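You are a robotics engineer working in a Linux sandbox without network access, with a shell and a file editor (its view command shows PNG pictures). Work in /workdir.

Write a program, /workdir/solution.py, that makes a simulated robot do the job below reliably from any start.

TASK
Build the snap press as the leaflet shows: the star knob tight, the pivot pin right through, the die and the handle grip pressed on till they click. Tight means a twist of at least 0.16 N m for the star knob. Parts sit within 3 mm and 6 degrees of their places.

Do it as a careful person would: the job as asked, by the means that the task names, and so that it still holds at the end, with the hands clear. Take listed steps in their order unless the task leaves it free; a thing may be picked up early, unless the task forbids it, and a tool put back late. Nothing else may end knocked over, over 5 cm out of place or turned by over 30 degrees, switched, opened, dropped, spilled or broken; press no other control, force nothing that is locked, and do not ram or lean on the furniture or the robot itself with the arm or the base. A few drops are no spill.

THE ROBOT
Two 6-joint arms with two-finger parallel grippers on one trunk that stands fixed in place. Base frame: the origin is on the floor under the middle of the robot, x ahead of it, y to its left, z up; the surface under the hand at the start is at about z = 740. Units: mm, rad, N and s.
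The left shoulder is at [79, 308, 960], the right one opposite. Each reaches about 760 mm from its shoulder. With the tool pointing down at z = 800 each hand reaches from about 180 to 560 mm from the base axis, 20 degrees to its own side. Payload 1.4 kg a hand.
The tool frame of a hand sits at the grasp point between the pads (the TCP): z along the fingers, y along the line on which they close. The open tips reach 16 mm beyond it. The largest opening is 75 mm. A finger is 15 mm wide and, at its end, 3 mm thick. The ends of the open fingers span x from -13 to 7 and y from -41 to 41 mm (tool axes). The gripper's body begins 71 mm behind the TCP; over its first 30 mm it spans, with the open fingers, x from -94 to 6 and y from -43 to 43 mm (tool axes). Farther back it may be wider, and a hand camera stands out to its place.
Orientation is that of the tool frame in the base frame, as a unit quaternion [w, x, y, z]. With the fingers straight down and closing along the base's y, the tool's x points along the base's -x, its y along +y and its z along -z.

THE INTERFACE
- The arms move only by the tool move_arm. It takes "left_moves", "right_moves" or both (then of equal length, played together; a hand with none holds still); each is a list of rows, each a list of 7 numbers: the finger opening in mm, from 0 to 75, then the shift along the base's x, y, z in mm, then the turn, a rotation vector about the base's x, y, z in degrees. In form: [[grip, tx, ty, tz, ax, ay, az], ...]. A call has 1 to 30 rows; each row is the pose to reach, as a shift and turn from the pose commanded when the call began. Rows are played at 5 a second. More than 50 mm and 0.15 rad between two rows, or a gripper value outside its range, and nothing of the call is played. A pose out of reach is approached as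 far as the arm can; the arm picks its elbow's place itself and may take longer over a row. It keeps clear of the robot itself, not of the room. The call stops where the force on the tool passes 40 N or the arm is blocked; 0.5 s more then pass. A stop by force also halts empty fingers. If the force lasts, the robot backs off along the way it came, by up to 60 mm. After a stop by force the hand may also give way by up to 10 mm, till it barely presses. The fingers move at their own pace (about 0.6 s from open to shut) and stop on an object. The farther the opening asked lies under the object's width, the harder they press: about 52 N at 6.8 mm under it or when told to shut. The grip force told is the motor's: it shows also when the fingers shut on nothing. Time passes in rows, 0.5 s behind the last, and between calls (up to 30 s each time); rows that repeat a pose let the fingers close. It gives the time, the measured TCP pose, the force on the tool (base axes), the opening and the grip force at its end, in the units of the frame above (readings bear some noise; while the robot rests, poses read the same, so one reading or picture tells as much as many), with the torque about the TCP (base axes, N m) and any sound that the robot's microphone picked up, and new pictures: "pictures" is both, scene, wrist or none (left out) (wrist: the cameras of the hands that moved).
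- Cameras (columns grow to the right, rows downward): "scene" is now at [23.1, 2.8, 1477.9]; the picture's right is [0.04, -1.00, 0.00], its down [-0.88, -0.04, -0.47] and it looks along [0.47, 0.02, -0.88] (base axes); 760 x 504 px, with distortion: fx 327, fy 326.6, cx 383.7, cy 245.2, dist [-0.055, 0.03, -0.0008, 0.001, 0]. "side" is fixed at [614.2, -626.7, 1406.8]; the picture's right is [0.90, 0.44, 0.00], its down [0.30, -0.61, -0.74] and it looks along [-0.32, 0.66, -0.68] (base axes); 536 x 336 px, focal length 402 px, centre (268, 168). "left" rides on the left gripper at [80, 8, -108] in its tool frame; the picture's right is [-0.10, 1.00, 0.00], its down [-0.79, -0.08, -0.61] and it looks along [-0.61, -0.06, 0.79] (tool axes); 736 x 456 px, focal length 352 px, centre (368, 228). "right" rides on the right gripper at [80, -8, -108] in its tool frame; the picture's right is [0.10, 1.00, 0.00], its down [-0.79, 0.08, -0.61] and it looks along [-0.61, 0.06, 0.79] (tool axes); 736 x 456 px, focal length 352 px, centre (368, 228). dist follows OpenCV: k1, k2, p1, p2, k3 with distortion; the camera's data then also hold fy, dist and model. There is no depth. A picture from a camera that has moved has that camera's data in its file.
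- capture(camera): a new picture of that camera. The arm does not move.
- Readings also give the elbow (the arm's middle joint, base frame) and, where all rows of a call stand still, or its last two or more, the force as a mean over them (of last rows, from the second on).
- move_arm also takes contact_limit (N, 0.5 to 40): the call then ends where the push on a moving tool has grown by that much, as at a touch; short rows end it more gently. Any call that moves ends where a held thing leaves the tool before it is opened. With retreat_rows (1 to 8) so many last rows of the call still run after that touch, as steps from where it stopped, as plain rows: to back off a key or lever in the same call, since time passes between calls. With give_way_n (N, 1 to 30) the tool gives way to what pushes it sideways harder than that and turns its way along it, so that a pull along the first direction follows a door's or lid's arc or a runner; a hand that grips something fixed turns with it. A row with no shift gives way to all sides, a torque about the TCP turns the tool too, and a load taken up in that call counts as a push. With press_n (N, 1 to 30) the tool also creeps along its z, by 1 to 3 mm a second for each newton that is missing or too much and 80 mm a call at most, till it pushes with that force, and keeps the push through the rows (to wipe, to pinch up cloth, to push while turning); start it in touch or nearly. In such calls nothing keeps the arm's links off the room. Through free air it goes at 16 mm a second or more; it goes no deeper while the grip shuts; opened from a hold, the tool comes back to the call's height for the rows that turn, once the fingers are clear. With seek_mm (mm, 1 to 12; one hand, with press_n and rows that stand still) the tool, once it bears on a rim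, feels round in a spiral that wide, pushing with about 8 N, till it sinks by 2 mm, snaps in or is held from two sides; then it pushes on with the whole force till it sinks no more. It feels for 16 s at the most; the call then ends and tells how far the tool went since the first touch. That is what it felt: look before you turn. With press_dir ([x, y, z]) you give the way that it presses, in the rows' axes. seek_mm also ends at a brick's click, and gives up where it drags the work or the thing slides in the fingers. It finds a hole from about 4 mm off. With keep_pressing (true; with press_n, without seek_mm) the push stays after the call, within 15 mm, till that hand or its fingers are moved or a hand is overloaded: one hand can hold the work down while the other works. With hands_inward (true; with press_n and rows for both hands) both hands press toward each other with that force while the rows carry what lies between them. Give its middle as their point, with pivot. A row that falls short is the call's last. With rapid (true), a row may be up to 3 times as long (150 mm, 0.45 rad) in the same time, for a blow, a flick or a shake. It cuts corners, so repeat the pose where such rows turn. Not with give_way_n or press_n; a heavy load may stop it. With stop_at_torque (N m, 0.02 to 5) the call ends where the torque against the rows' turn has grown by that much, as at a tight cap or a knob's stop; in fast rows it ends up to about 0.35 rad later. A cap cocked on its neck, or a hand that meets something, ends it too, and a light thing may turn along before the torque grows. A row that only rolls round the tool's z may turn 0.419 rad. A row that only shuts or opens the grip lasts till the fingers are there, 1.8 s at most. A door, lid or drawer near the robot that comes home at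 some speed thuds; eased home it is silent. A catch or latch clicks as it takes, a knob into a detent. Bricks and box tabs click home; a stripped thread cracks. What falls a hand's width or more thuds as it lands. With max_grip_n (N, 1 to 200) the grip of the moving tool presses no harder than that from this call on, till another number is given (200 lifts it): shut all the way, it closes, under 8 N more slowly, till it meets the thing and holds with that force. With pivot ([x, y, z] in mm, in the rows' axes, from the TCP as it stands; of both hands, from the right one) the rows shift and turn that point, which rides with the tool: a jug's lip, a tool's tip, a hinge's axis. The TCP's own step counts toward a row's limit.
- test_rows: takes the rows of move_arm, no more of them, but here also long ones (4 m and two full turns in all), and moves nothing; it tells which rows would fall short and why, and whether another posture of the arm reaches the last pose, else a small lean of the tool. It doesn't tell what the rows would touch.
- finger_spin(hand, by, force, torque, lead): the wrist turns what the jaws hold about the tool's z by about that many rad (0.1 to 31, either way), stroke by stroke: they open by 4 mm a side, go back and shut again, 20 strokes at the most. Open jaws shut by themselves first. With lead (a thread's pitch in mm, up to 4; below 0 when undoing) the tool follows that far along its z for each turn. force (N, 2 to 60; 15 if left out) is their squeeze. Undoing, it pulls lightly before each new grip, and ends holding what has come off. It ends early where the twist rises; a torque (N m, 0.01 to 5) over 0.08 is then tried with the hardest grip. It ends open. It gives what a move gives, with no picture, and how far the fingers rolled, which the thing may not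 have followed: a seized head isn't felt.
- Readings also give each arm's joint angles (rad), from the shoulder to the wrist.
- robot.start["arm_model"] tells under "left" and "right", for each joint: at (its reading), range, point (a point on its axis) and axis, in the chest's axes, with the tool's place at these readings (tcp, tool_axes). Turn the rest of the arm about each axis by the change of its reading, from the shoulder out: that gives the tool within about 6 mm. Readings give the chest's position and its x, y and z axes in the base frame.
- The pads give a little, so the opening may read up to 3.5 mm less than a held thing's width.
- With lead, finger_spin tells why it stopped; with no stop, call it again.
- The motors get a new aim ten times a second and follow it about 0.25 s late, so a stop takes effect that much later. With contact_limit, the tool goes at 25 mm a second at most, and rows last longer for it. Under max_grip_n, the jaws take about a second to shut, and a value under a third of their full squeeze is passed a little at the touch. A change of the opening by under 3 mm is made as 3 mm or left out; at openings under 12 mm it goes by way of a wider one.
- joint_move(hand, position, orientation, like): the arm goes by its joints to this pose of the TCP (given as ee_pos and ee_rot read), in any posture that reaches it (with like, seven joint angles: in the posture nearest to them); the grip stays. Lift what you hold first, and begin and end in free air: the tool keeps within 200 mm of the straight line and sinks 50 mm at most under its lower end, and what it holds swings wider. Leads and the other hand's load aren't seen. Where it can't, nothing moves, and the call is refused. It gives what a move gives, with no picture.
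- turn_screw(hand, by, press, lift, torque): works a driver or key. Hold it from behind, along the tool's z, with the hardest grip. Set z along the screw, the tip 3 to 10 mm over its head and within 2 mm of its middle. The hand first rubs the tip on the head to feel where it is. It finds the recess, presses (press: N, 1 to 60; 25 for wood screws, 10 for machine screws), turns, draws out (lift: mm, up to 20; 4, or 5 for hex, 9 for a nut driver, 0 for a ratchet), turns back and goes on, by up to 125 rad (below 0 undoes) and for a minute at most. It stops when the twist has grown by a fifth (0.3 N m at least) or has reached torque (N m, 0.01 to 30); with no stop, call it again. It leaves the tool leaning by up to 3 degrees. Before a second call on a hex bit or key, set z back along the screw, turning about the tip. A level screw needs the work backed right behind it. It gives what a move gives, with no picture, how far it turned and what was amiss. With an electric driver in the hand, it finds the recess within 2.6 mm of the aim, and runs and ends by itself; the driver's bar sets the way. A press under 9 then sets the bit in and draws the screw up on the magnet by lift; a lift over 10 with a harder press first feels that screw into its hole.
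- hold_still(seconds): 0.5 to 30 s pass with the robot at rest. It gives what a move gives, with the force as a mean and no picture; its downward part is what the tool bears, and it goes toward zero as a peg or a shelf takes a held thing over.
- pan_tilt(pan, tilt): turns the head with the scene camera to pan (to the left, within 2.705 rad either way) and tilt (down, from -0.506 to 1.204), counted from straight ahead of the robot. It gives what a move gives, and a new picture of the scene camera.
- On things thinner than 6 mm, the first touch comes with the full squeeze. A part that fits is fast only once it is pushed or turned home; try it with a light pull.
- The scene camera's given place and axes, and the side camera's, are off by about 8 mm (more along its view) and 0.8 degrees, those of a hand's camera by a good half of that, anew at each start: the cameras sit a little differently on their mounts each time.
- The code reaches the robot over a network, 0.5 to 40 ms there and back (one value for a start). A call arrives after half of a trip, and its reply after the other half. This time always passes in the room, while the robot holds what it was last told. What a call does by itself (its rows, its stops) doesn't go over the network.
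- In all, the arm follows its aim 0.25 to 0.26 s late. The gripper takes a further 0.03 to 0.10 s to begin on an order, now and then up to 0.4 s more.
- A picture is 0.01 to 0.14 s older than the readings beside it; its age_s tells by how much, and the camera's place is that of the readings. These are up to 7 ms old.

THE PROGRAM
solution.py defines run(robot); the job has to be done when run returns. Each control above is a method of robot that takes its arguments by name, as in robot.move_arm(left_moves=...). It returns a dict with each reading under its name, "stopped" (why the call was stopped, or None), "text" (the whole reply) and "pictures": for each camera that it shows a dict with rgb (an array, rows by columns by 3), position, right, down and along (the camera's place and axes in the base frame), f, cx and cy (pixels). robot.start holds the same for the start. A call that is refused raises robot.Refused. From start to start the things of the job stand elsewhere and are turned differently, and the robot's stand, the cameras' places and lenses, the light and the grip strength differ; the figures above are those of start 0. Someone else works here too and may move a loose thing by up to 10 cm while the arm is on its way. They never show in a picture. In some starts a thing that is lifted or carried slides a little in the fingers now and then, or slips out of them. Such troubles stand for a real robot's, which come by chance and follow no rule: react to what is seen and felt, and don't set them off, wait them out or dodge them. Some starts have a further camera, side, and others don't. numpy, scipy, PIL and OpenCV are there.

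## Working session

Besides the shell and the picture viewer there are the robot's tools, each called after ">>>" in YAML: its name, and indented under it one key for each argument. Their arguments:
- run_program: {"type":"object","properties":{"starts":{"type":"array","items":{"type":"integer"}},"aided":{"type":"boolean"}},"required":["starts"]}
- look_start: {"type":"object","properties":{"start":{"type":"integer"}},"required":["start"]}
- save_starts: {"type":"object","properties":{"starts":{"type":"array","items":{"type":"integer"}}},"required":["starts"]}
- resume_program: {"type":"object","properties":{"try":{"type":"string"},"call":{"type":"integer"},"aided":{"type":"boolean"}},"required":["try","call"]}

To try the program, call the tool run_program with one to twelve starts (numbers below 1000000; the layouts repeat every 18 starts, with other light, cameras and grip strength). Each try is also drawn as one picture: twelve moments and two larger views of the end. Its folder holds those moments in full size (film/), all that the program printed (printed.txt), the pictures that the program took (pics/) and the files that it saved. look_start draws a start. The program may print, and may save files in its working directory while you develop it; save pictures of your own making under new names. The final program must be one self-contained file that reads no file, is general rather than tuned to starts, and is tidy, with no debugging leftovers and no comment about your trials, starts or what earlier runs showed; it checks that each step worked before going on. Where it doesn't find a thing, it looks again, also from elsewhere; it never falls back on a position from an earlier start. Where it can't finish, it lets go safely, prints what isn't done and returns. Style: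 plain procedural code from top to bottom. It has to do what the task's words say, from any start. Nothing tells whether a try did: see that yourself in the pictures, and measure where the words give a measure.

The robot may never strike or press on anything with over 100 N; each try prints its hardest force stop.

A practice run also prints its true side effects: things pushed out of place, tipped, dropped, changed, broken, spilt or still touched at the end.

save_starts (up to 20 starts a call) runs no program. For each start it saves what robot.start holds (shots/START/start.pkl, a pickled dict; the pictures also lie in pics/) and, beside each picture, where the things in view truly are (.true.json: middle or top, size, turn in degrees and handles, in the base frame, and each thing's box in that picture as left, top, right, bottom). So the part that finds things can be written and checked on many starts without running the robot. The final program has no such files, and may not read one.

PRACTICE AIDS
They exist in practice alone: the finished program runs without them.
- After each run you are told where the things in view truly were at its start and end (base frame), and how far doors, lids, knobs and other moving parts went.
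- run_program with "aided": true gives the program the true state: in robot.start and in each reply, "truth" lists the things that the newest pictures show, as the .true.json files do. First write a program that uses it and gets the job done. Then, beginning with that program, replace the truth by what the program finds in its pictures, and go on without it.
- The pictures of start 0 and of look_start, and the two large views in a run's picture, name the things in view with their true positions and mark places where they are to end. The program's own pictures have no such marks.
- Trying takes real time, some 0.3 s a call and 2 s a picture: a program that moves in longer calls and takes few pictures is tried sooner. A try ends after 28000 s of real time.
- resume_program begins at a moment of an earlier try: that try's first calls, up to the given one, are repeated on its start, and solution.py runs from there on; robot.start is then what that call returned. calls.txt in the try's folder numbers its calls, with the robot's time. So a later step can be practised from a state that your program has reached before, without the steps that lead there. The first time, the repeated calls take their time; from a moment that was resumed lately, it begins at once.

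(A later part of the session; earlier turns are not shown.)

```bash
cd /workdir; cat src/h_find.py src/j_grasp.py
```

```text
# ------------------------------------------------------------------ finding things

CELLS = np.array(grid(np.arange(-270, 300, 30), np.arange(-480, 481, 30), [0., 70.])).T


def smoothed(view, sigma=.8):
    return cv2.GaussianBlur(view['rgb'].astype(np.float32), (0, 0), sigma)


def edge_maps(view):
    """For eight directions: how clear an edge across that direction lies at or beside each pixel."""
    if 'edges' not in view:
        image = smoothed(view, .7)
        slopes = [cv2.Sobel(image, -1, *d, scale=.22) for d in ((1, 0), (0, 1))]
        x, y = [s * math.sqrt(3) + s.mean(2, keepdims=True) * (1 - math.sqrt(3)) for s in slopes]
        level = (12 + .12 * cv2.dilate(image.mean(2), np.ones((5, 5), np.uint8))) ** 2
        straight, slanted = np.mean(x * x - y * y, 2) / level, np.mean(2 * x * y, 2) / level
        strength, maps = np.hypot(straight, slanted), []
        for a in np.arange(8) * np.pi / 4:
            lined_up = ramp((straight * math.cos(a) + slanted * math.sin(a)) / (strength + 1e-6), .3, .85)
            maps.append(cv2.dilate(lined_up * strength / (strength + .25), np.ones((3, 3), np.uint8)))
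        view['edges'] = (np.array(maps) * 255).astype(np.uint8)
    return view['edges']


def paint_map(view, paint):
    if paint not in view:
        image = smoothed(view)
        score = paint_score(image, paint)
        if paint in ('black', 'hole'):
            score = score * ramp(image.mean(2) / np.median(image.mean(2)), 1, .55)
        view[paint] = (score * 255).astype(np.uint8)
    return view[paint]


def match(model, T, shots, offsets):
    """How well a model's outline suits the pictures at pose T shifted by each of the offsets."""
    total, count = np.zeros(len(offsets)), 0
    for picture in shots:
        view, here = picture['view'], picture['look'] @ T
        points = outline(view, model, here, picture['others'], 4)
        middle, size = apply(here, model['middle']), np.array(view['rgb'].shape[1::-1])
        moved = np.round(project(view, middle + offsets @ picture['look'][:3, :3].T) - project(view, middle)).astype(int)

        def sample(image, uv, layer=0):
            uv = np.round(uv).astype(int)
            index = (layer * size[1] + uv[:, 1]) * size[0] + uv[:, 0]
            return image.take(index + (moved[:, 1:] * size[0] + moved[:, :1]), mode='clip') * np.float32(1 / 255)
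        for paint in np.unique(points['paint']):
            keep = (points['paint'] == paint) & ~points['faint']
            uv, normal, name = points['uv'][keep], points['normal'][keep], PAINTS[paint]
            layer = np.round(np.arctan2(normal[:, 1], normal[:, 0]) * 8 / np.pi).astype(int) % 8
            gate = sample(paint_map(view, name), uv - 2.5 * normal)
            if name in ('green', 'red', 'brass', 'black', 'board', 'paper'):
                gate = gate * (1 - .8 * sample(paint_map(view, name), uv + 3 * normal))
            total += np.sum(sample(edge_maps(view), uv, layer) * gate, 1)
            count += len(uv)
    return total / (count + 6)


def square(reach, spacing):
    return np.array(grid(*[np.arange(-reach, reach + .1, spacing)] * 2, [0])).T


def peaks(score, apart, most):
    """Rows and columns of a map's highest local maxima, the highest first."""
    rows, columns = np.nonzero((score >= cv2.dilate(score, np.ones((apart, apart), np.uint8))) & (score > .02))
    return [(rows[k], columns[k]) for k in np.argsort(-score[rows, columns])[:most]]


def scene_view(pan, tilt):
    """An undistorted picture of the scene camera."""
    reply = state['robot'].pan_tilt(pan=pan, tilt=tilt)
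    picture = reply['pictures']['scene']
    f, cx, cy = picture['f'], picture['cx'], picture['cy']
    lens = np.array([[f, 0, cx - .5], [0, picture.get('fy', f), cy - .5], [0, 0, 1]])
    ideal = np.array([[f, 0, cx - .5], [0, f, cy - .5], [0, 0, 1]])
    rgb = cv2.undistort(picture['rgb'], lens, np.array(picture.get('dist', np.zeros(5)), float), None, ideal)
    axes = Rotation.from_matrix(np.array([picture['right'], picture['down'], picture['along']]).T).as_matrix()
    return new_view(rgb, f, (cx, cy), camera=state['site'] @ pose(axes, picture['position']), arms=arms_as_balls(*SIDE))


def locate_press(view):
    """The press's pose in a scene view, or None."""
    picture, model, guesses = shot(view, view['camera'], RIGID), MODELS['press'], []
    green = cv2.GaussianBlur(paint_map(view, 'green').astype(np.float32) / 255, (0, 0), 9)
    offsets = square(72, 4)
    for row, column in peaks(green, 31, 5):
        ray = view['camera'][:3, :3] @ np.r_[((column, row) - view['centre']) / view['f'], 1]
        spot = (view['camera'][:3, 3] - ray * (view['camera'][2, 3] - 15) / ray[2]) * [1, 1, 0]
        for yaw in range(0, 360, 6):
            score = match(model, pose(None, spot) @ rz(yaw), [picture], offsets)
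            guesses.append((score.max(), pose(None, spot + offsets[score.argmax()]) @ rz(yaw)))
    guesses.sort(key=lambda guess: -guess[0])
    tries = [fit(model, T, spread((20, 20, 15), (1, 1, 5)), [picture], WIDE) for _, T in guesses[:12]]
    found = max(tries, key=merit, default=None)
    note('press', np.array([g[0] for g in guesses[:5]]), np.array([t['score'] for t in tries]), found['count'])  #DBG
    return found['T'] if found and found['score'] > .4 else None


def find_press():
    """Looks for the press with the scene camera and ties the work frame to it."""
    for pan, tilt in ((.05, 1.02), (.4, .95), (-.35, .95), (0, .75), (0, 1.2)):
        view = scene_view(pan, tilt)
        T = locate_press(view)
        if T is not None:
            level = pose(None, T[:3, 3]) @ spin(2, math.atan2(T[1, 0], T[0, 0]))
            state['site'] = inv(level) @ state['site']
            for arm in state['arms'].values():
                place_arm(arm)
            view.update(camera=inv(T) @ view['camera'], arms=arms_as_balls(*SIDE))
            state['things'].update(base=np.eye(4), board=np.eye(4))
            state['gaze'] = pan, tilt, view['camera']
            state['fixtures']['board'] = block(*BOARD, TABLE_Z, 0), np.eye(4)
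            return view
    raise Setback('the press was not found')


def facing(azimuth, lean, bank=0):
    """Tool orientations: fingers down, leaning forward and to the side, turned to an azimuth."""
    return rz(azimuth) @ ry(-np.asarray(lean)) @ rx(bank) @ DOWN


def bearing(arm, point):
    towards = np.asarray(point) - foot(arm)[:3, 3]
    return np.degrees(np.arctan2(towards[..., 1], towards[..., 0]))


def viewing_poses(arm, points, orientations, distances, aside=0.):
    """Tool poses that show each point at its distance in the clear upper part of the picture."""
    T = orientations.copy()
    sight = unit(np.c_[np.broadcast_to(aside, len(T)), np.full(len(T), -.3), np.ones(len(T))])
    seen = apply(arm['mount'], sight * np.reshape(distances, (-1, 1)))
    T[:, :3, 3] = points - (T[:, :3, :3] @ seen[..., None])[..., 0]
    return T


def clear_of_fingers(arm, X):
    """Whether points in the camera's frame show in the picture and not behind the open fingers."""
    uv = X[..., :2] / np.maximum(X[..., 2:], 1e-3)
    between = (np.abs(uv[..., 0]) < .17) & (uv[..., 1] < .3)
    return (X[..., 2] > 60) & (np.abs(uv[..., 0]) < .98) & (uv[..., 1] > -.6) & ((uv[..., 1] < -.12) | between)


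def plan_survey(arm, need, count):
    """Chooses views that together show the cells of the table, and the press for calibrating."""
    n = 1500
    points = CELLS[rng.choice(len(CELLS), n, p=need / need.sum())]
    points[:n // 4] = rng.normal(0, 40, (n // 4, 3))
    turned = facing(bearing(arm, points) + rng.uniform(-70, 70, n), rng.uniform(-20, 40, n), rng.uniform(-20, 20, n))
    T = viewing_poses(arm, points, turned, rng.uniform(280, 460, n))
    q, room = joints_for(arm, T)
    q, T = q[room > .12], T[room > .12]
    free = clearance(arm, q, surroundings()) > 35
    q, looks = q[free], inv(T[free] @ arm['mount'])

    def worth(points):
        X = placed(looks, points)
        return clear_of_fingers(arm, X) * ramp(norm(X), 620, 330)
    shows, press = worth(CELLS), worth(MODELS['press']['skin']).mean(1)
    chosen, novel = [int(np.argmax(press + .1 * shows.mean(1)))], np.ones(len(q))
    while len(chosen) < count:
        need *= 1 - .6 * shows[chosen[-1]]
        novel *= ramp(norm(q - q[chosen[-1]]), 0, 1.1)
        gain = shows @ need
        chosen.append(int(np.argmax((gain / gain.max() + .5 * press) * novel ** .5)))
    route = chosen[:1]
    while len(route) < count:
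        route.append(min(set(chosen) - set(route), key=lambda k: travel(q[k], q[route[-1]])))
    return T[free][route]


def sweep(arm, need, count):
    """Takes a hand's camera over the table, and gives its views."""
    views = []
    set_opening(arm, 75)
    for T in plan_survey(arm, need * ramp(CELLS[:, 1] * SIDE[arm['hand']], -200, 0), count):
        try:
            move_to(arm, joints_for(arm, T)[0], margin=30)
            views.append(learn_from(take_view(arm)))
        except Setback as setback:
            print(setback)
    park(arm)
    return views


def survey():
    """Takes both hand cameras over the table. Calibrates the arms and gives the views."""
    need, views = 1 / (1 + off_board(CELLS) / 100), []
    for hand, arm in state['arms'].items():
        mine = sweep(arm, need, 13)
        find_mount(arm, mine)
        calibrate(arm)
        for _ in range(2):
            arm['sightings'] = [view for view in mine if sight_press(view)]
            calibrate(arm)
        note('misfit', np.array([v['misfit'] for v in arm['sightings']]))  #DBG
        if len(arm['sightings']) < 4:
            raise Setback('the %s arm could not be calibrated' % hand)
        views += mine
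    return views


def set_up(robot):
    state.update(robot=robot, arms={}, things={}, fixtures={}, last_seen={}, clicked=False, site=shift(0, 0, TABLE_Z - 740))
    state['fixtures']['table'] = block(-2000, 2000, -2000, 2000, -60, TABLE_Z), np.eye(4)
    for hand, side in SIDE.items():
        state['arms'][hand] = dict(hand=hand, foot=shift(60, 300 * side, 960), model=USUAL.copy(), doubt=np.diag(DOUBT ** 2),
                                   mount=nominal_mount(hand), sightings=[], way=np.zeros(6), held=None, load=NO_LOAD, opening=75.)
    take_readings(robot.start)
    for arm in state['arms'].values():
        arm['aim'] = arm['read']


# ------------------------------------------------------------------ choosing grasps

# Faces to hold a part by: a frame whose y is the line of closing, the width there, and the x and z ranges.
HOLDS = {
    'die': [(np.eye(4), 22, (0, 0), (14, 21))],
    'head': [(shift(0, 62, 0), 28, (-12, 12), (40, 80)), (rz(90), 30, (52, 72), (40, 82)), (rz(90), 38, (25, 95), (8, 24))],
    'knob': [(np.eye(4), 31, (0, 0), (12, 19))],
    'spring': [(np.eye(4), 28, (0, 0), (6, 13))],
    'ram': [(np.eye(4), 29, (0, 0), (83, 87)), (np.eye(4), 16.2, (0, 0), (62, 76))],
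    'lever': [(rz(90), 11.4, (22, 54), (-2, 8)), (rx(90), 24, (0, 0), (-54, -24))] * 2
             + [(LENGTHWISE @ rz(a), 10.9, (0, 0), (82, 98)) for a in range(0, 180, 20)],
    'pin': [(np.eye(4), 15, (0, 0), (41, 48)), (np.eye(4), 7.4, (0, 0), (10, 28))],
    'grip': [(np.eye(4), 23, (0, 0), (4, 85)), (np.eye(4), 23, (0, 0), (85, 93))],
}
# For each part, in the order of fitting: what takes it, its place there, how far it goes in from the first touch,
# how far short of its place the fingers are to let go of it, how far short and aside it may then seem, and their push in N.
SEATS = {
    'die': dict(on='base', T=shift(0, 40, 18.3), entry=11, short=3, within=6.5, aside=4, push=4),
    'head': dict(on='base', T=shift(0, -60, 85), entry=28, short=0, within=3.5, aside=4, push=4),
    'knob': dict(on='base', T=shift(0, -60, 115), entry=15, short=7.5, within=10.5, aside=6, push=3),
    'spring': dict(on='head', T=shift(0, 100, 30), entry=4, short=0, within=2, aside=3, push=1.5),
    'ram': dict(on='head', T=shift(0, 100, -30), entry=64, short=2, within=8, aside=5, push=6),
    'lever': dict(on='head', T=shift(0, 62, 73), entry=26, short=.5, within=3, aside=3.5, push=1),
    'pin': dict(on='head', T=shift(21.5, 62, 73) @ ry(-90), entry=36.5, short=12, within=16, aside=4, push=3),
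    'grip': dict(on='lever', T=shift(0, 75.6, 0) @ LENGTHWISE, entry=44, short=0, within=25, aside=10, push=3),
}
HOLDERS = {name: [PARTS[name]['cradle']] for name in ('ram', 'pin')}      # cradles that a part may be put into
PAD = np.array([(x, 0, z) for x, z in zip(*grid(np.arange(-12, 4, 1.5), np.arange(-5, 12.6, 1.5))) if x > .7 * z - 13])
FACE = np.array([(x, 0, z) for x, z in zip(*grid(np.arange(-30, 6.1, 2), np.arange(-6, 15.1, 3))) if x > .93 * z - 28])
WIDER = 16


@functools.lru_cache(None)
def grasps_of(name):
    """Ways to hold a part: tool poses in its frame, their widths, and how sure a hold each gives."""
    part, found, mirror = [(MODELS[name], np.eye(4))], [], np.array([[[1, 1, 1]], [[1, -1, 1]]])
    n = 700 if PARTS[name]['round'] else 6000 // len(HOLDS[name])
    for frame, width, across, along in HOLDS[name]:
        G = ry(rng.uniform(0, 360, n)) @ rz(rng.choice([0, 180], n))
        on_pad = np.c_[rng.uniform(-3, 1, n), np.zeros(n), rng.uniform(0, 11.5, n)]
        G[:, :3, 3] = np.c_[rng.uniform(*across, n), np.zeros(n), rng.uniform(*along, n)]
        G[:, :3, 3] -= (G[:, :3, :3] @ on_pad[..., None])[..., 0]
        G = rz(rng.uniform(0, 15, n) * PARTS[name]['round']) @ frame @ G
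        fingers_ = ((FINGER_BALLS[:, :3] + [0, width / 2, 0]) * mirror).reshape(-1, 3)
        free = np.min([distance_to(part, placed(G @ shift(0, 0, back), fingers_), np.tile(FINGER_BALLS[:, 3], 2)).min(1)
                       for back in (2, -12, -30)], 0) > -.8
        G = G[free & (distance_to(part, placed(G, HAND_BALLS[:, :3]), HAND_BALLS[:, 3]).min(1) > 8)]
        G = G[distance_to(part, placed(G, ((FACE + [0, width / 2, 0]) * mirror).reshape(-1, 3))).min(1) > -.8]
        touch = np.all([distance_to(part, placed(G, pad)) < .3 for pad in (PAD + [0, width / 2, 0]) * mirror], 0)
        share = touch / np.maximum(touch.sum(1, keepdims=True), 1)
        centre = share @ PAD
        extent = np.sum(share * norm(PAD - centre[:, None]), 1)
        overhang = norm((placed(inv(G), np.array([LOADS[name][:3]]))[:, 0] - centre) * [1, 0, 1])
        sure = ramp(extent, 1.5, 4.5) * ramp(centre[:, 2], 12.5, 8) / (1 + overhang * LOADS[name][3] / (extent + .1) / 3)
        found.append((G[sure > .25], np.full(np.sum(sure > .25), float(width)), sure[sure > .25]))
    return [np.concatenate(column) for column in zip(*found)]


def distrust(name, failed):
    """Makes the grasps that are like a failed one less likely to be chosen."""
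    G, _, sure = grasps_of(name)
    sure *= .4 + .6 * ramp(norm(G[:, :3, 3] - failed[:3, 3]) / 12 + angle_between(G[:, :3, 2], failed[:3, 2]) / 30, .5, 1)


def turns_of(name):
    return rz(np.arange(0, 360, 15)) if PARTS[name]['round'] else np.eye(4)[None]


def seat_of(name):
    return state['things'][SEATS[name]['on']] @ SEATS[name]['T']


def seat_for(name, T):
    """A part's seat; for a round part, turned about its axis as the part at pose T is."""
    seat = seat_of(name)
    M = inv(seat) @ T
    return seat @ spin(2, math.atan2(M[1, 0] - M[0, 1], M[0, 0] + M[1, 1]) * PARTS[name]['round'])


def miss_of(name):
    """How a part stands off its seat."""
    return gap(seat_for(name, state['things'][name]), state['things'][name])


def way_in(name):
    """Poses that a part passes on its way into its seat."""
    return [seat_of(name) @ shift(0, 0, height) for height in (SEATS[name]['short'], SEATS[name]['entry'] + 30)]


def way_up(T):
    return [T, shift(0, 0, 60) @ T]


def way_out(name):
    """Poses that a part passes when it is taken: straight up, or out along its seat's axis if it sits there."""
    T, miss = state['things'][name], miss_of(name)
    if norm(miss[:2]) < 7 and abs(miss[2]) < SEATS[name]['entry'] + 5 and norm(miss[3:]) < .3:
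        return [T, T @ shift(0, 0, SEATS[name]['entry'] + 25 - miss[2])]
    return [T, shift(0, 0, 50) @ T]


def ease(arm, name, way, G, widths, graze=0):
    """How easily each grasp lets an arm take a part along a way and let go of it at that way's first pose.

    Gives a figure from 0 to 1 for each grasp, and the tool's pose at the best turn of a round part.
    As a last resort the hand may brush against things by up to graze mm.
    """
    T = turns_of(name)[:, None] @ G
    tools = np.array([P @ T for P in way] + [way[0] @ T @ shift(0, 0, -back) for back in (0, 15, 45)])
    opened = np.r_[np.zeros(len(way)), [WIDER] * 3][:, None]
    q, room = joints_for(arm, tools)
    room = room.min(0) * (np.ptp(q, axis=0).max(-1) < 1.8)
    lowest = placed(tools[0], HAND_BALLS[-1:, :3])[..., 0, 2] - HAND_BALLS[-1, 3]
    score = (room > .04) * (.25 + .75 * ramp(room, .04, .35)) * (lowest > TABLE_Z) * (tools[0, ..., 2, 2] < .2)
    world, (turns, grasps) = surroundings(name), np.nonzero(score)
    for first in range(0, len(turns), 300):
        i, j = turns[first:first + 300], grasps[first:first + 300]
        gaps = clearance(arm, q[:, i, j].reshape(-1, 6), world, widths[j] + opened, alone=True).reshape(len(tools), -1).min(0)
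        score[i, j] *= ramp(gaps, -graze, 2) ** (1 + graze / 2) * (.5 + .5 * ramp(gaps, 2, 4))
    return score.max(0), tools[0, score.argmax(0), np.arange(len(G))]


def overhanging(count):
    """Random poses of the lever with its shaft beyond the board's edge, where tilted fingers can roll it over."""
    near = [shift(BOARD[0], y, 0) @ rz(90) for y in range(-260, 261, 40)]
    ends = [shift(x, BOARD[k], 0) @ rz(180 * (k == 2)) for x in range(-140, 41, 15) for k in (2, 3)]
    return rng.choice(near + ends, count) @ rz(rng.uniform(-25, 25, count)) @ shift(0, -81, 0) @ rng.choice(PARTS['lever']['rests'], count)


def spare_places(name, count, away_from=None):
    """Random poses in which a part can be put down on a free part of the board."""
    rests = [rest for rest in PARTS[name]['rests'] if name not in POINTED or rest[2, 2] < .9]
    T = rz(rng.uniform(0, 360, 40 * count)) @ np.array(rests)[rng.integers(0, len(rests), 40 * count)]
    T = T @ pose(None, -MODELS[name]['middle'])
    T[:, :2, 3] += rng.uniform((-175, -300), (60, 300), (len(T), 2))
    free = off_board(placed(T, MODELS[name]['skin']) * 1.08).max(1) == 0
    if name == 'lever':
        T[::3], free[::3] = overhanging(len(T[::3])), True
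    T[:, 2, 3] -= placed(T, MODELS[name]['V'])[..., 2].min(1)
    skin = placed(T, MODELS[name]['skin'])
    free &= distance_to([(MODELS[other], P) for other, P in state['things'].items() if other != name], skin).min(1) > 25
    places = list(T[free]) if away_from is None else list(T[free & (norm(skin - away_from).min(1) > 150)])
    return places[:count] + HOLDERS.get(name, [])


def plan_carry(name, away_from=None):
    """The next carry that brings a part nearer its seat, or away from a point: the arm, the grasp, the tool's pose
    at the part, and where to put it down for another grasp (None where it goes straight to its seat)."""
    G, widths, sure = grasps_of(name)
    arms = list(state['arms'].values())

    def options(way, among=np.ones((2, len(G)), bool), graze=0):
        score, tools = np.zeros(among.shape), np.zeros(among.shape + (4, 4))
        for k, arm in enumerate(arms):
            if among[k].any():
                score[k, among[k]], tools[k, among[k]] = ease(arm, name, way, G[among[k]], widths[among[k]], graze)
        return score, tools
    (start, tools), goal = options(way_out(name), graze=3), options(way_in(name))[0]
    routes = [(start * goal * sure * (away_from is None), None)]
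    if routes[0][0].max() < .12:
        wanted = np.zeros(start.shape, bool)
        for score in (start, goal):
            wanted.flat[np.argsort(-score * sure * rng.uniform(.5, 1, score.shape), None)[:len(G) // 4]] = True
        places = spare_places(name, 25 if PARTS[name]['round'] else 120, away_from)
        there = np.array([options(way_up(T), wanted & (start + goal > 0))[0] for T in places])
        onward = (there * goal * sure).max((1, 2))
        if not (there * start).max((1, 2)) @ onward:
            there = np.array([options(way_up(T))[0] for T in places])
            onward = (there * goal * sure).max((1, 2))
            between = np.array([(mine * there * sure).max((1, 2)) for mine in there])
            for _ in range(2):
                onward = np.maximum(onward, np.minimum(between, onward).max(1) / 10)
        routes += [(np.minimum(start * mine * sure, further) / 3 + .01 * start * mine * sure * further, T)
                   for mine, further, T in zip(there, onward, places)]
    score, place = max(routes, key=lambda route: route[0].max())
    k, j = np.unravel_index(score.argmax(), score.shape)
    note('plan', name, arms[k]['hand'], 'direct' if place is None else place[:3, 3], 'score', score[k, j], 'start', start[k, j], 'goal', goal[k, j], 'sure', sure[j], 'w', widths[j], 'lean', angle_between(-UP, tools[k, j, :3, 2]), 'best', start.max(1), goal.max(1))  #DBG
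    if not score[k, j]:
        raise Setback('no way to hold the ' + name)
    return arms[k], G[j], widths[j], tools[k, j], place
```

```bash
cd /workdir; cat src/i_parts.py src/k_room.py; cat t74.py; cat s.sh n.sh
```

```text
# ------------------------------------------------------------------ finding the parts

NOTHING = dict(T=np.eye(4), worth=0)


def cover(view, items, grow=0):
    """The pixels that models cover; their poses are given in the camera's frame."""
    mask = np.zeros(view['rgb'].shape[:2], np.uint8)
    for model, T in items:
        for solid_ in model['solids']:
            X = apply(T, solid_['V'])
            front, back = X[X[:, 2] > 20], X[X[:, 2] <= 20]
            if len(front):
                t = (20 - back[:, None, 2:]) / (front[:, 2:] - back[:, None, 2:])
                X = np.vstack([front, (back[:, None] * (1 - t) + front * t).reshape(-1, 3)])
                cv2.fillConvexPoly(mask, cv2.convexHull((project(view, X) * 4).astype(np.int32)), 1, shift=2)
    return cv2.dilate(mask, np.ones((2 * grow + 1,) * 2, np.uint8)) > 0


def other_arm_in(picture):
    """The pixels that the other arm covers."""
    view = picture['view']
    mask = np.zeros(view['rgb'].shape[:2], np.uint8)
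    for centres, radii in view['arms']:
        X = apply(picture['look'], centres[0])
        for point, radius in zip(X[X[:, 2] > 50], radii[X[:, 2] > 50]):
            size = (radius + 4) * view['f'] * norm(point) / point[2] ** 2
            cv2.circle(mask, project(view, point).astype(int).tolist(), int(size), 1, -1)
    return mask > 0


def contrast_map(picture):
    """How each pixel differs from the board or table round it: at all, and in brightness."""
    view, look = picture['view'], picture['look']
    if 'contrast' not in view:
        image = smoothed(view) + 8
        known = cover(view, picture['others'], 2)
        top, rim = [cover(view, [(block(*BOARD, z, 0), look)]) for z in (-.1, TABLE_Z)]
        grey, colour = np.full(known.shape, 9, np.float32), np.full(known.shape, 9, np.float32)
        for ground in (top, ~rim):
            # Black and white squares in place of what is not ground leave the median as it is.
            checks = (np.indices(known[1::3, 1::3].shape).sum(0) % 2 * 255).astype(np.uint8)
            small = np.where((ground & ~known)[1::3, 1::3, None], np.minimum(image[1::3, 1::3], 255), checks[..., None])
            usual = cv2.resize(cv2.medianBlur(small.astype(np.uint8), 33), known.shape[::-1]).astype(np.float32)
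            change = np.log(np.minimum(image, 255) / np.maximum(usual, 8))
            level = change.mean(2)
            tint = np.sqrt(np.mean((change - level[..., None]) ** 2, 2))
            near = cv2.dilate(ground.astype(np.uint8), np.ones((5, 5), np.uint8)).astype(bool) | (rim & ~top)
            better = near & (np.hypot(level, 5 * tint) < np.hypot(grey, 5 * colour))
            grey[better], colour[better] = level[better], tint[better]
        view['contrast'] = np.array([ramp(np.hypot(grey, 5 * colour), .15, .45), ramp(grey, .1, -.4)], np.float16)
    return view['contrast']


def cue_map(picture, paint):
    """How much each pixel looks like a part of this paint."""
    view = picture['view']
    if ('cue', paint) not in view:
        cue = paint_score(smoothed(view), paint)
        if paint not in ('green', 'red'):
            contrast, dark = contrast_map(picture)
            cue = cue * contrast * (.4 + .6 * dark if paint == 'black' else 1)
        view['cue', paint] = (cv2.morphologyEx(cue, cv2.MORPH_CLOSE, np.ones((5, 5), np.uint8)) * 255).astype(np.uint8)
    return view['cue', paint]


def cue_at(pictures, paint, points):
    """How much the pictures agree that there is something of this paint at each point."""
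    total, weight = np.zeros(len(points)), np.full(len(points), .4)
    for picture in pictures:
        view = picture['view']
        if 'hidden' not in picture:
            picture['hidden'] = cover(view, picture['others'], 1) | other_arm_in(picture)
        X = apply(picture['look'], points)
        shown = np.nonzero(in_picture(view, X))[0]
        column, row = project(view, X[shown]).round().astype(int).T
        worth = ~picture['hidden'][row, column] * np.minimum(400 / X[shown, 2], 1) ** 2
        total[shown] += worth * cue_map(picture, paint)[row, column] / 255
        weight[shown] += worth
    return total / weight


def within(points, bounds):
    return np.all((points[..., :2] > bounds[::2]) & (points[..., :2] < bounds[1::2]), -1)


def ground_under(points):
    on_plate = within(apply(inv(state['things']['base']), points), PLATE)
    return np.select([on_plate, within(points, BOARD)], [PLATE_Z, 0.], TABLE_Z)


def off_board(points):
    return norm(points[..., :2] - np.clip(points[..., :2], BOARD[::2], BOARD[1::2]))


def likely_spots(name, pictures, most):
    """Places on the table where the pictures show something with a part's paint."""
    x, y = np.arange(-280, 340, 4.), np.arange(-540, 541, 4.)
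    cells, spots = np.array(grid(x, y, [0.])).T, []
    for height in (13, 84) if name == 'ram' else (13,):
        cells[:, 2] = ground_under(cells) + height
        cue = cue_at(pictures, PARTS[name]['paint'], cells) * (distance_to(surroundings(name), cells) > 4)
        cue = cv2.GaussianBlur(cue.reshape(len(x), len(y)) ** 2, (0, 0), 1.5)
        spots += [cells[row * len(y) + column] * [1, 1, 0] for row, column in peaks(cue, 11, most)]
    return [spot + UP * (PLATE_Z - TABLE_Z / 2) * (ground_under(spot) > 0) for spot in spots]


@functools.lru_cache(None)
def probes(name):
    """Points inside a part, and points just outside it."""
    V = MODELS[name]['V']
    points = np.random.default_rng(0).uniform(V.min(0) - 10, V.max(0) + 10, (6000, 3))
    away = distance_to([(MODELS[name], np.eye(4))], points)
    return points[away < -1][:60], points[(away > 5) & (away < 9)][:60]


def likely_poses(name, pictures, spot):
    """For each way in which a part can rest, the poses near a spot that best fill what shows there."""
    model, (inside, outside) = MODELS[name], probes(name)
    radius = norm(model['V'] - model['middle']).max()
    reach, size = int(radius * .6 / 4) + 2, int(radius * 1.6 / 4) + 7
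    across, heights = np.arange(-size, size + 1) * 4., np.arange(-16, 2 * radius + 12, 4.)
    voxels = np.array(grid(spot[0] + across, spot[1] + across, spot[2] + heights)).T
    volume = (cue_at(pictures, PARTS[name]['paint'], voxels) ** 2).astype(np.float32)
    strides = np.array([len(across) * len(heights), len(heights), 1])
    offsets = square(reach, 1).astype(int)
    leans = np.array([np.eye(4), rx(22), rx(-22), ry(22), ry(-22)])
    guesses = []
    for rest in PARTS[name]['rests']:
        yaws = [0] if PARTS[name]['round'] and abs(rest[2, 2]) > .99 else np.arange(0, 360, 10)
        T = (leans[:, None] @ rz(yaws) @ rest @ pose(None, -model['middle'])).reshape(-1, 4, 4)
        T[:, 2, 3] -= (model['V'] @ T[:, 2, :3].T + T[:, 2, 3]).min(0) - TABLE_Z / 2
        score = np.repeat([1, .93, .93, .93, .93], len(yaws))[:, None]
        filled = []
        for points in (inside, outside):
            cell = (placed(T, points) - [across[0], across[0], -16]) / 4
            filled.append(sum(volume[index[:, None] + offsets @ strides] for index in (cell.round().astype(int) @ strides).T))
        score = score * (filled[0] - .6 * filled[1]) / len(inside)
        for rows in (len(yaws), len(T), len(T)):
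            k, j = np.unravel_index(score[:rows].argmax(), score.shape)
            guesses.append((score[k, j], pose(None, spot + 4 * offsets[j]) @ T[k]))
            score[np.einsum('nij,ij->n', T[:, :3, :3], T[k, :3, :3]) > 2.9] = -1
    return guesses


def best_pictures(pictures, point, most):
    """The pictures that show a point best, from differing sides."""
    worth, sides = [], []
    for picture in pictures:
        X = apply(picture['look'], point + np.vstack([np.eye(3), -np.eye(3)]) * 12)
        X = X[in_picture(picture['view'], X)]
        eye = inv(picture['look'])[:3, 3]
        clear = np.ones(len(X), bool)
        for model, T in picture['others']:
            for solid_ in model['solids']:
                clear &= ray_entry(solid_, inv(T)[:3, 3], X @ T[:3, :3]) > .93
        worth.append(clear.sum() / norm(eye - point))
        sides.append(unit(eye - point))
    worth, chosen = np.array(worth), []
    worth *= worth > .55 * np.sort(worth)[-3:].min(initial=np.inf)
    while len(chosen) < most and worth.max(initial=0) > 0:
        k = worth.argmax()
        chosen.append(pictures[k])
        worth *= .5 + .5 * ramp(angle_between(sides, sides[k]), 0, 40)
        worth[k] = 0
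    return chosen


def upright_doubt(name, T, mm, degrees):
    """A covariance for a part's pose, from deviations of its middle along the work frame's axes."""
    carry = adjoint(inv(T) @ pose(None, middle_of(name, T)))
    return carry @ spread(mm, degrees) @ carry.T


def middle_of(name, T):
    return apply(T, MODELS[name]['middle'])


def apart(name, A, B):
    return norm(middle_of(name, A) - middle_of(name, B))


def heights_over_ground(name, T):
    """How far a part is above the board or the base on it, and above the table."""
    points = apply(T, np.vstack([MODELS[name]['V'], MODELS[name]['skin']]))
    ground = ground_under(points)
    return [(points[:, 2] - ground)[over].min(initial=np.inf) for over in (ground >= 0, ground < 0)]


def rests_near(name, T):
    """Poses near T in which a part lies flat or leans on the board's edge, each with its doubt in degrees."""
    ups, middle = np.array([rest[2, :3] for rest in PARTS[name]['rests']]), middle_of(name, T)
    if PARTS[name]['round']:
        ups[:, :2] = unit(T[2, :2]) * norm(ups[:, :2])[:, None]
    up = ups[angle_between(T[2, :3], ups).argmin()]
    flat = about(middle, swing(T[:3, :3] @ up, UP)) @ T
    poses = [(flat, apply(flat, MODELS[name]['V'])[:, 2].min() - ground_under(apply(flat, LOADS[name][:3])), .4)]
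    edge = np.abs(middle[[0, 0, 1, 1]] - BOARD).argmin()
    for angle in np.arange(1, 40):
        leaning = about(middle, [ry(-angle), ry(angle), rx(angle), rx(-angle)][edge]) @ flat
        on_board, on_table = heights_over_ground(name, leaning)
        if on_table <= on_board:
            if on_board - on_table < 2:
                poses.append((leaning, on_table, 2.))
            break
    return [(shift(0, 0, -height) @ P, degrees) for P, height, degrees in poses if abs(height) < 6]


def fit_resting(name, T, pictures, rounds=NEAR):
    """Fits a part that lies about, making use of the ways in which it can rest."""
    def judged(found, likely):
        T = found['T']
        cradled = 'cradle' in PARTS[name] and norm((T - PARTS[name]['cradle'])[:3, 3]) < 6
        sunk = 0 if cradled else -distance_to(surroundings(name), apply(T, probes(name)[0])).min()
        likely *= ramp(min(heights_over_ground(name, T)), 25, 9) * ramp(sunk, 6, 2) * ramp(found['count'], 0, 80)
        likely *= .7 + .3 * ramp(off_board(middle_of(name, T)), 230, 130)
        return dict(found, worth=found['score'] * likely)
    free = fit(MODELS[name], T, upright_doubt(name, T, (8, 8, 4), (8, 8, 10)), pictures, rounds)
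    fits = [judged(free, .6 if name == 'spring' else .85)]
    for T, degrees in rests_near(name, free['T']) + rests_near(name, T) * (name == 'spring'):
        doubt = upright_doubt(name, T, (5, 5, .4 + degrees / 4), (degrees, degrees, 10))
        fits.append(judged(fit(MODELS[name], T, doubt, pictures, NEAR[1:]), 1))
    return max(fits, key=lambda found: found['worth'])


def other_rests(name, T, pictures):
    """Of all ways in which a part can rest where it seems to be, the few that best suit the pictures."""
    model, guesses = MODELS[name], []
    offsets = np.array(grid(*[np.arange(-6, 7, 1.5)] * 2, np.arange(-3, 4, 1.5))).T
    for rest in PARTS[name]['rests']:
        for turn in rz([0] if abs(rest[2, 2]) > .99 else np.arange(0, 360, 15)):
            P = pose(None, middle_of(name, T)) @ turn @ rest @ pose(None, -model['middle'])
            score = match(model, P, pictures, offsets)
            guesses.append((score.max(), pose(None, offsets[score.argmax()]) @ P))
    return [P for _, P in sorted(guesses, key=lambda guess: -guess[0])[:6]]


def search(name, views):
    """Finds a part in some views, in its cradle or lying about; gives the best fit, with its worth."""
    pictures, cradled = [world_shot(view, name) for view in views], NOTHING
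    if 'cradle' in PARTS[name]:
        T = PARTS[name]['cradle']
        found = fit(MODELS[name], T, upright_doubt(name, T, (2, 2, .7), 1.5), best_pictures(pictures, middle_of(name, T), 8))
        note('  cradle', name, found['score'])  #DBG
        cradled = dict(found, worth=1.3 * found['score'] * ramp(found['count'], 0, 50))
    return cradled if cradled['worth'] > .6 else max(cradled, search_table(name, pictures), key=lambda each: each['worth'])


def search_table(name, pictures):
    """Finds a part that lies about."""
    model = MODELS[name]
    guesses, offsets = [], np.array(grid(*[np.arange(-14, 15, 2)] * 2, [-4.5, 0, 4.5])).T
    twin = about((0, 55, 0), rz(180)) if name == 'head' else about(model['middle'], rx(180))
    for spot in likely_spots(name, pictures, 8):
        poses = likely_poses(name, pictures, spot)
        best = max(poses, key=lambda guess: guess[0])
        chosen = best_pictures(pictures, middle_of(name, best[1]), 6)
        for filled, T in poses:
            for turned in [T, T @ twin] * bool(filled > .5 * best[0] > 0):
                score = match(model, turned, chosen, offsets)
                guesses.append((score.max() * filled ** .5, pose(None, offsets[score.argmax()]) @ turned, chosen))
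    guesses.sort(key=lambda guess: -guess[0])
    fits, tried = [], []
    for score, T, chosen in guesses:
        crowd = [P for P in tried if apart(name, P, T) < 30]
        known = any(angle_between(P[:3, 2], T[:3, 2]) < 5 and angle_between(P[:3, 0], T[:3, 0]) < 5 for P in crowd)
        if len(tried) < 12 and len(crowd) < 6 and not known and score > .55 * guesses[0][0]:
            tried.append(T)
            fits.append(fit_resting(name, T, chosen, WIDE[1:]))
    for f in fits: note('  try', name, middle_of(name, f['T']), f['score'], f['worth'], f['count'], angle_between(UP, f['T'][:3, 2]))  #DBG
    if not fits:
        return NOTHING
    T = max(fits, key=lambda found: found['worth'] * found['count'] ** .2)['T']
    chosen = best_pictures(pictures, middle_of(name, T), 10)
    fits = [fit_resting(name, P, chosen) for P in [T] + (other_rests(name, T, chosen[:6]) if name in SQUAT else [])]
    return max(fits, key=lambda found: found['worth'] * found['count'] ** .2)


def lose(name, fall=0):
    state['last_seen'][name] = shift(0, 0, -fall) @ state['things'].pop(name)


def look_round(need, count):
    """Views of the table's cells from the hands that are near them, kept high over whatever lies there."""
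    park_both()
    state['fixtures']['unseen'] = block(-300, 2000, -2000, 2000, 0, 100), np.eye(4)
    try:
        aside = np.average(CELLS[:, 1], weights=need)
        return [view for hand, arm in state['arms'].items() if aside * SIDE[hand] > -120 for view in sweep(arm, need, count)]
    finally:
        del state['fixtures']['unseen']


def search_seat(name, views):
    """Finds a part that has been left in or at its seat; gives the best fit, with its worth."""
    model, seat = MODELS[name], seat_of(name)
    pictures = best_pictures([world_shot(view, name) for view in views], middle_of(name, seat), 6)
    offsets = np.array(grid(*[np.arange(-12, 13, 2)] * 2, np.arange(0, SEATS[name]['entry'] + 1, 2))).T @ seat[:3, :3].T
    score = match(model, seat, pictures, offsets)
    tries = [fit(model, T, upright_doubt(name, T, 3, 4), pictures) for T in (seat, pose(None, offsets[score.argmax()]) @ seat)]
    found = max(tries, key=merit)
    note('  at seat', name, found['score'], found['count'], six(gap(seat, found['T'])))  #DBG
    return dict(found, worth=found['score'] * ramp(found['count'], 0, 60))


def find_again(name):
    """Looks for a part round the place where it was last seen, and then all over the table."""
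    last = middle_of(name, state['last_seen'].get(name, PARTS[name].get('cradle', np.eye(4))))
    away, views = norm((CELLS - last)[:, :2]), []
    by_seat = SEATS[name]['on'] in state['things'] and norm((last - middle_of(name, seat_of(name)))[:2]) < 90
    for reach, count, enough in ((110, 5, .5), (220, 7, .42), (600, 10, .3)):
        views += look_round(1 / (1 + (away / reach) ** 4), count)
        found = search(name, views)
        if by_seat:
            found = max(found, search_seat(name, views), key=lambda each: each['worth'])
        note('again', name, keep('again', views), found and found['worth'], found and middle_of(name, found['T']))  #DBG
        if found['worth'] > enough:
            state['things'][name] = found['T']
            state['last_seen'].pop(name, None)
            return
    raise Setback('the %s was not found' % name)


def find_leaflet(views):
    """Finds the leaflet that stands behind the board, so that the arms keep off it."""
    model, offsets = MODELS['leaflet'], square(60, 5)
    pictures, guesses = [world_shot(view, 'leaflet') for view in views], []
    for x, y, yaw in zip(*grid([170, 290], np.arange(-240, 241, 120), np.arange(-40, 41, 4))):
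        T = shift(x, y, TABLE_Z) @ rz(yaw) @ ry(30)
        score = match(model, T, pictures[:1], offsets)
        guesses.append((score.max(), pose(None, offsets[score.argmax()]) @ T))
    guesses.sort(key=lambda guess: -guess[0])
    tries = [fit(model, T, upright_doubt('leaflet', T, (15, 15, 1), (.2, .2, 4)), pictures, WIDE) for _, T in guesses[:5]]
    found = max(tries, key=merit)
    note('leaflet', np.array([g[0] for g in guesses[:5]]), np.array([t['score'] for t in tries]), found['T'][:3, 3], bearing_of(found['T']))  #DBG
    return found['T'] if found['score'] > .2 else None
def bearing_of(T): return np.degrees(np.arctan2(T[1, 0], T[0, 0]))  #DBG


# ------------------------------------------------------------------ parts that no hand can take

def within_reach(name, way):
    """How easily a part can be taken along a way, from 0 to 1."""
    G, widths, sure = grasps_of(name)
    return max(np.max(ease(arm, name, way, G, widths, graze=3)[0] * sure) for arm in state['arms'].values())


def plan_nudge(name, way):
    """An arm, and its tool's pose just behind a part, for pushing that along a way with closed fingers; or None."""
    T, n, options = state['things'][name], 4000, []
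    centre, skin, ahead = apply(T, LOADS[name][:3]), apply(T, MODELS[name]['skin']), unit(way)
    balls, across = np.vstack([FINGER_BALLS, FINGER_BALLS * [1, -1, 1, 1]]), np.cross(UP, ahead)
    for arm in state['arms'].values():
        tools = facing(bearing(arm, centre) + rng.uniform(-60, 60, n), rng.uniform(0, 70, n)) @ rz(rng.uniform(-110, 110, n))
        tools[:, :3, 3] = centre - ahead * (np.max((centre - skin) @ ahead) + 15) - 14 * tools[:, :3, 2]
        tools[:, 2, 3] += skin[:, 2].min() + rng.uniform(7, 13, n) - centre[2]
        for share in (.7, .7, .7, .7, 0):
            away = distance_to([(MODELS[name], T)], placed(tools, balls[:, :3]), balls[:, 3])
            touch = placed(tools, balls[:, :3])[np.arange(n), away.argmin(1)] - centre
            tools[:, :3, 3] += share * (np.outer(away.min(1) - 4.5, ahead) - np.outer(touch @ across, across))
        q, room = joints_for(arm, np.array([tools, tools @ shift(0, 0, -40), pose(None, way) @ tools]))
        in_line = (np.abs(away.min(1) - 4.5) < 1.5) & (np.abs(touch @ across) < 3) & (touch @ ahead < 0)
        cost = touch[:, 2] / 40 + tools[:, 2, 2] - ramp(room.min(0), 0, .3)
        for k in sorted(np.nonzero(in_line & (room.min(0) > .03) & (np.ptp(q, axis=0).max(1) < 1.8))[0], key=cost.take)[:400]:
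            if min(*clearance(arm, q[:2, k], surroundings(), 0, alone=True), *clearance(arm, q[2, k], surroundings(name), 0, alone=True)) > 3:
                options.append((cost[k], arm, tools[k]))
                break
    return min(options, key=lambda option: option[0])[1:] if options else None


def nudge(name):
    """Pushes a part to where it can be taken, but no farther from the board."""
    T, skin = state['things'][name], apply(state['things'][name], MODELS[name]['skin'])
    ways = [length * rz(angle)[:3, 0] for angle, length in zip(*grid(np.arange(0, 360, 30), [35, 60]))]
    ways = [way for way in ways if off_board(middle_of(name, T) + way) < off_board(middle_of(name, T)) + 1
            and distance_to(surroundings(name), np.linspace(skin, skin + way, 8) + UP).min() > -1.5]
    gains = [max(within_reach(name, way_up(pose(None, way - 5 * unit(way)) @ T)) - .1, 0) / norm(way) ** .3 for way in ways]
    for k in np.argsort(gains)[::-1]:
        plan = gains[k] and plan_nudge(name, ways[k])
        if plan:
            break
    else:
        raise Setback('no hand gets at the ' + name)
    arm, start = plan
    note('nudge', name, arm['hand'], ways[k], gains[k], start[:3, 2], start[:3, 3] - middle_of(name, T))  #DBG
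    park(partner_of(arm))
    ready_fingers(arm, 0, max_grip_n=200)
    move_to(arm, joints_for(arm, start @ shift(0, 0, -40))[0])
    learn_from(take_view(arm))
    approach(arm, start @ shift(0, 0, -15), 2)
    try:
        for share in np.linspace(0, 1, 7):
            approach(arm, pose(None, share * ways[k]) @ start, 4 if share else 1.5)
    finally:
        state['things'][name] = pose(None, arm['T'][:3, 3] - start[:3, 3]) @ T
        glide(arm, shift(0, 0, 45) @ arm['T'])
        lose(name)


def make_room(name):
    """Makes a part easier to get at, by taking away a neighbour that is in the way or by nudging it."""
    things, here = state['things'], middle_of(name, state['things'][name])
    for other in [other for other in PARTS if other != name and other in things]:
        if norm(middle_of(other, things[other]) - here) < 200 and norm(miss_of(other)[:3]) > 20:
            T = things.pop(other)
            freed = within_reach(name, way_out(name)) > .05
            things[other] = T
            if freed and within_reach(other, way_out(other)):
                arm, G, width, T, place = plan_carry(other, away_from=here)
                pick(arm, other, G, width, T)
                put_down(arm, place)
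                return
    nudge(name)
"""replays each hold's measures with the present logic"""
exec(open('dev.py').read())
import io,contextlib,sys,re,copy
np.set_printoptions(precision=1,suppress=True,linewidth=200)
half=int(sys.argv[1]); keep=lambda *a:''
runs=sorted(glob.glob('runs/04[5-9]*')+glob.glob('runs/05[023]*'))
if len(sys.argv)>2: runs=[r for r in runs if any(s in r for s in sys.argv[2:])]
for d in runs[half::2] if half<2 else runs:
    mine=None; fresh=False; lastk=None
    for l in open(d+'/notes.txt').read().split('\n'):
        if 'at grasp' in l: fresh=True; mine=None
        m=re.search(r'\] (hold|measure) (\w+) k(\d+)@\d+ ',l)
        if not m: continue
        name=m[2]
        if m[1]=='hold':
            if fresh:
                load_k(d[5:],m[3]); mine=copy.deepcopy(holder()['held']); fresh=False; first=True
            continue
        views,T0,T1=load_k(d[5:],m[3]); arm=holder()
        if not arm or mine is None: continue
        arm['held']=mine; place_arm(arm); out=io.StringIO()
        try:
            with contextlib.redirect_stdout(out): f=measure(name,views,arm)
        except Setback as e: print(d[5:],name,m[3],'SETBACK',e); continue
        ok=not(f['score']<.25 or weakest(f)<.14)
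        if ok: mine['T']=inv(arm['T'])@f['T']
        old=re.search(r'@\d+ ([\d.]+) \[.*?\] \[(.*?)\]',l)
        print(d[5:],name,m[3],'%.1f'%apart(name,f['T'],T1),'%.1f'%angle_between(f['T'][:3,2],T1[:3,2]),'old',old[1],'%.2f'%min(map(float,old[2].split())),'new %.2f'%f['score'],'%.2f'%weakest(f),'S'*('slid2' in out.getvalue()),'G'*('new grasp' in out.getvalue()),flush=True)
#!/bin/bash
# s.sh RUN: short story of each try
for d in runs/${1}*; do echo "== $d"; grep -e SETBACK -e DONE -e 'put down' -e again -e STOP -e 'slid?' -e CRASH -e TEXT $d/notes.txt | sed 's/  */ /g; s/\[ /[/g; s/ \]/]/g' | cut -c1-130; done
#!/bin/bash
# n.sh RUN[_startN] [extra grep -v patterns]: the notes of a run, without the survey's
d=$(ls -d runs/${1}* | head -1); shift
grep -v -e '\] sight' -e '  try' -e cradle -e misfit -e '\] mount' -e '\] press' -e '\] leaflet' "$@" $d/notes.txt | sed 's/  */ /g; s/\[ /[/g; s/ \]/]/g' | cut -c1-200
```

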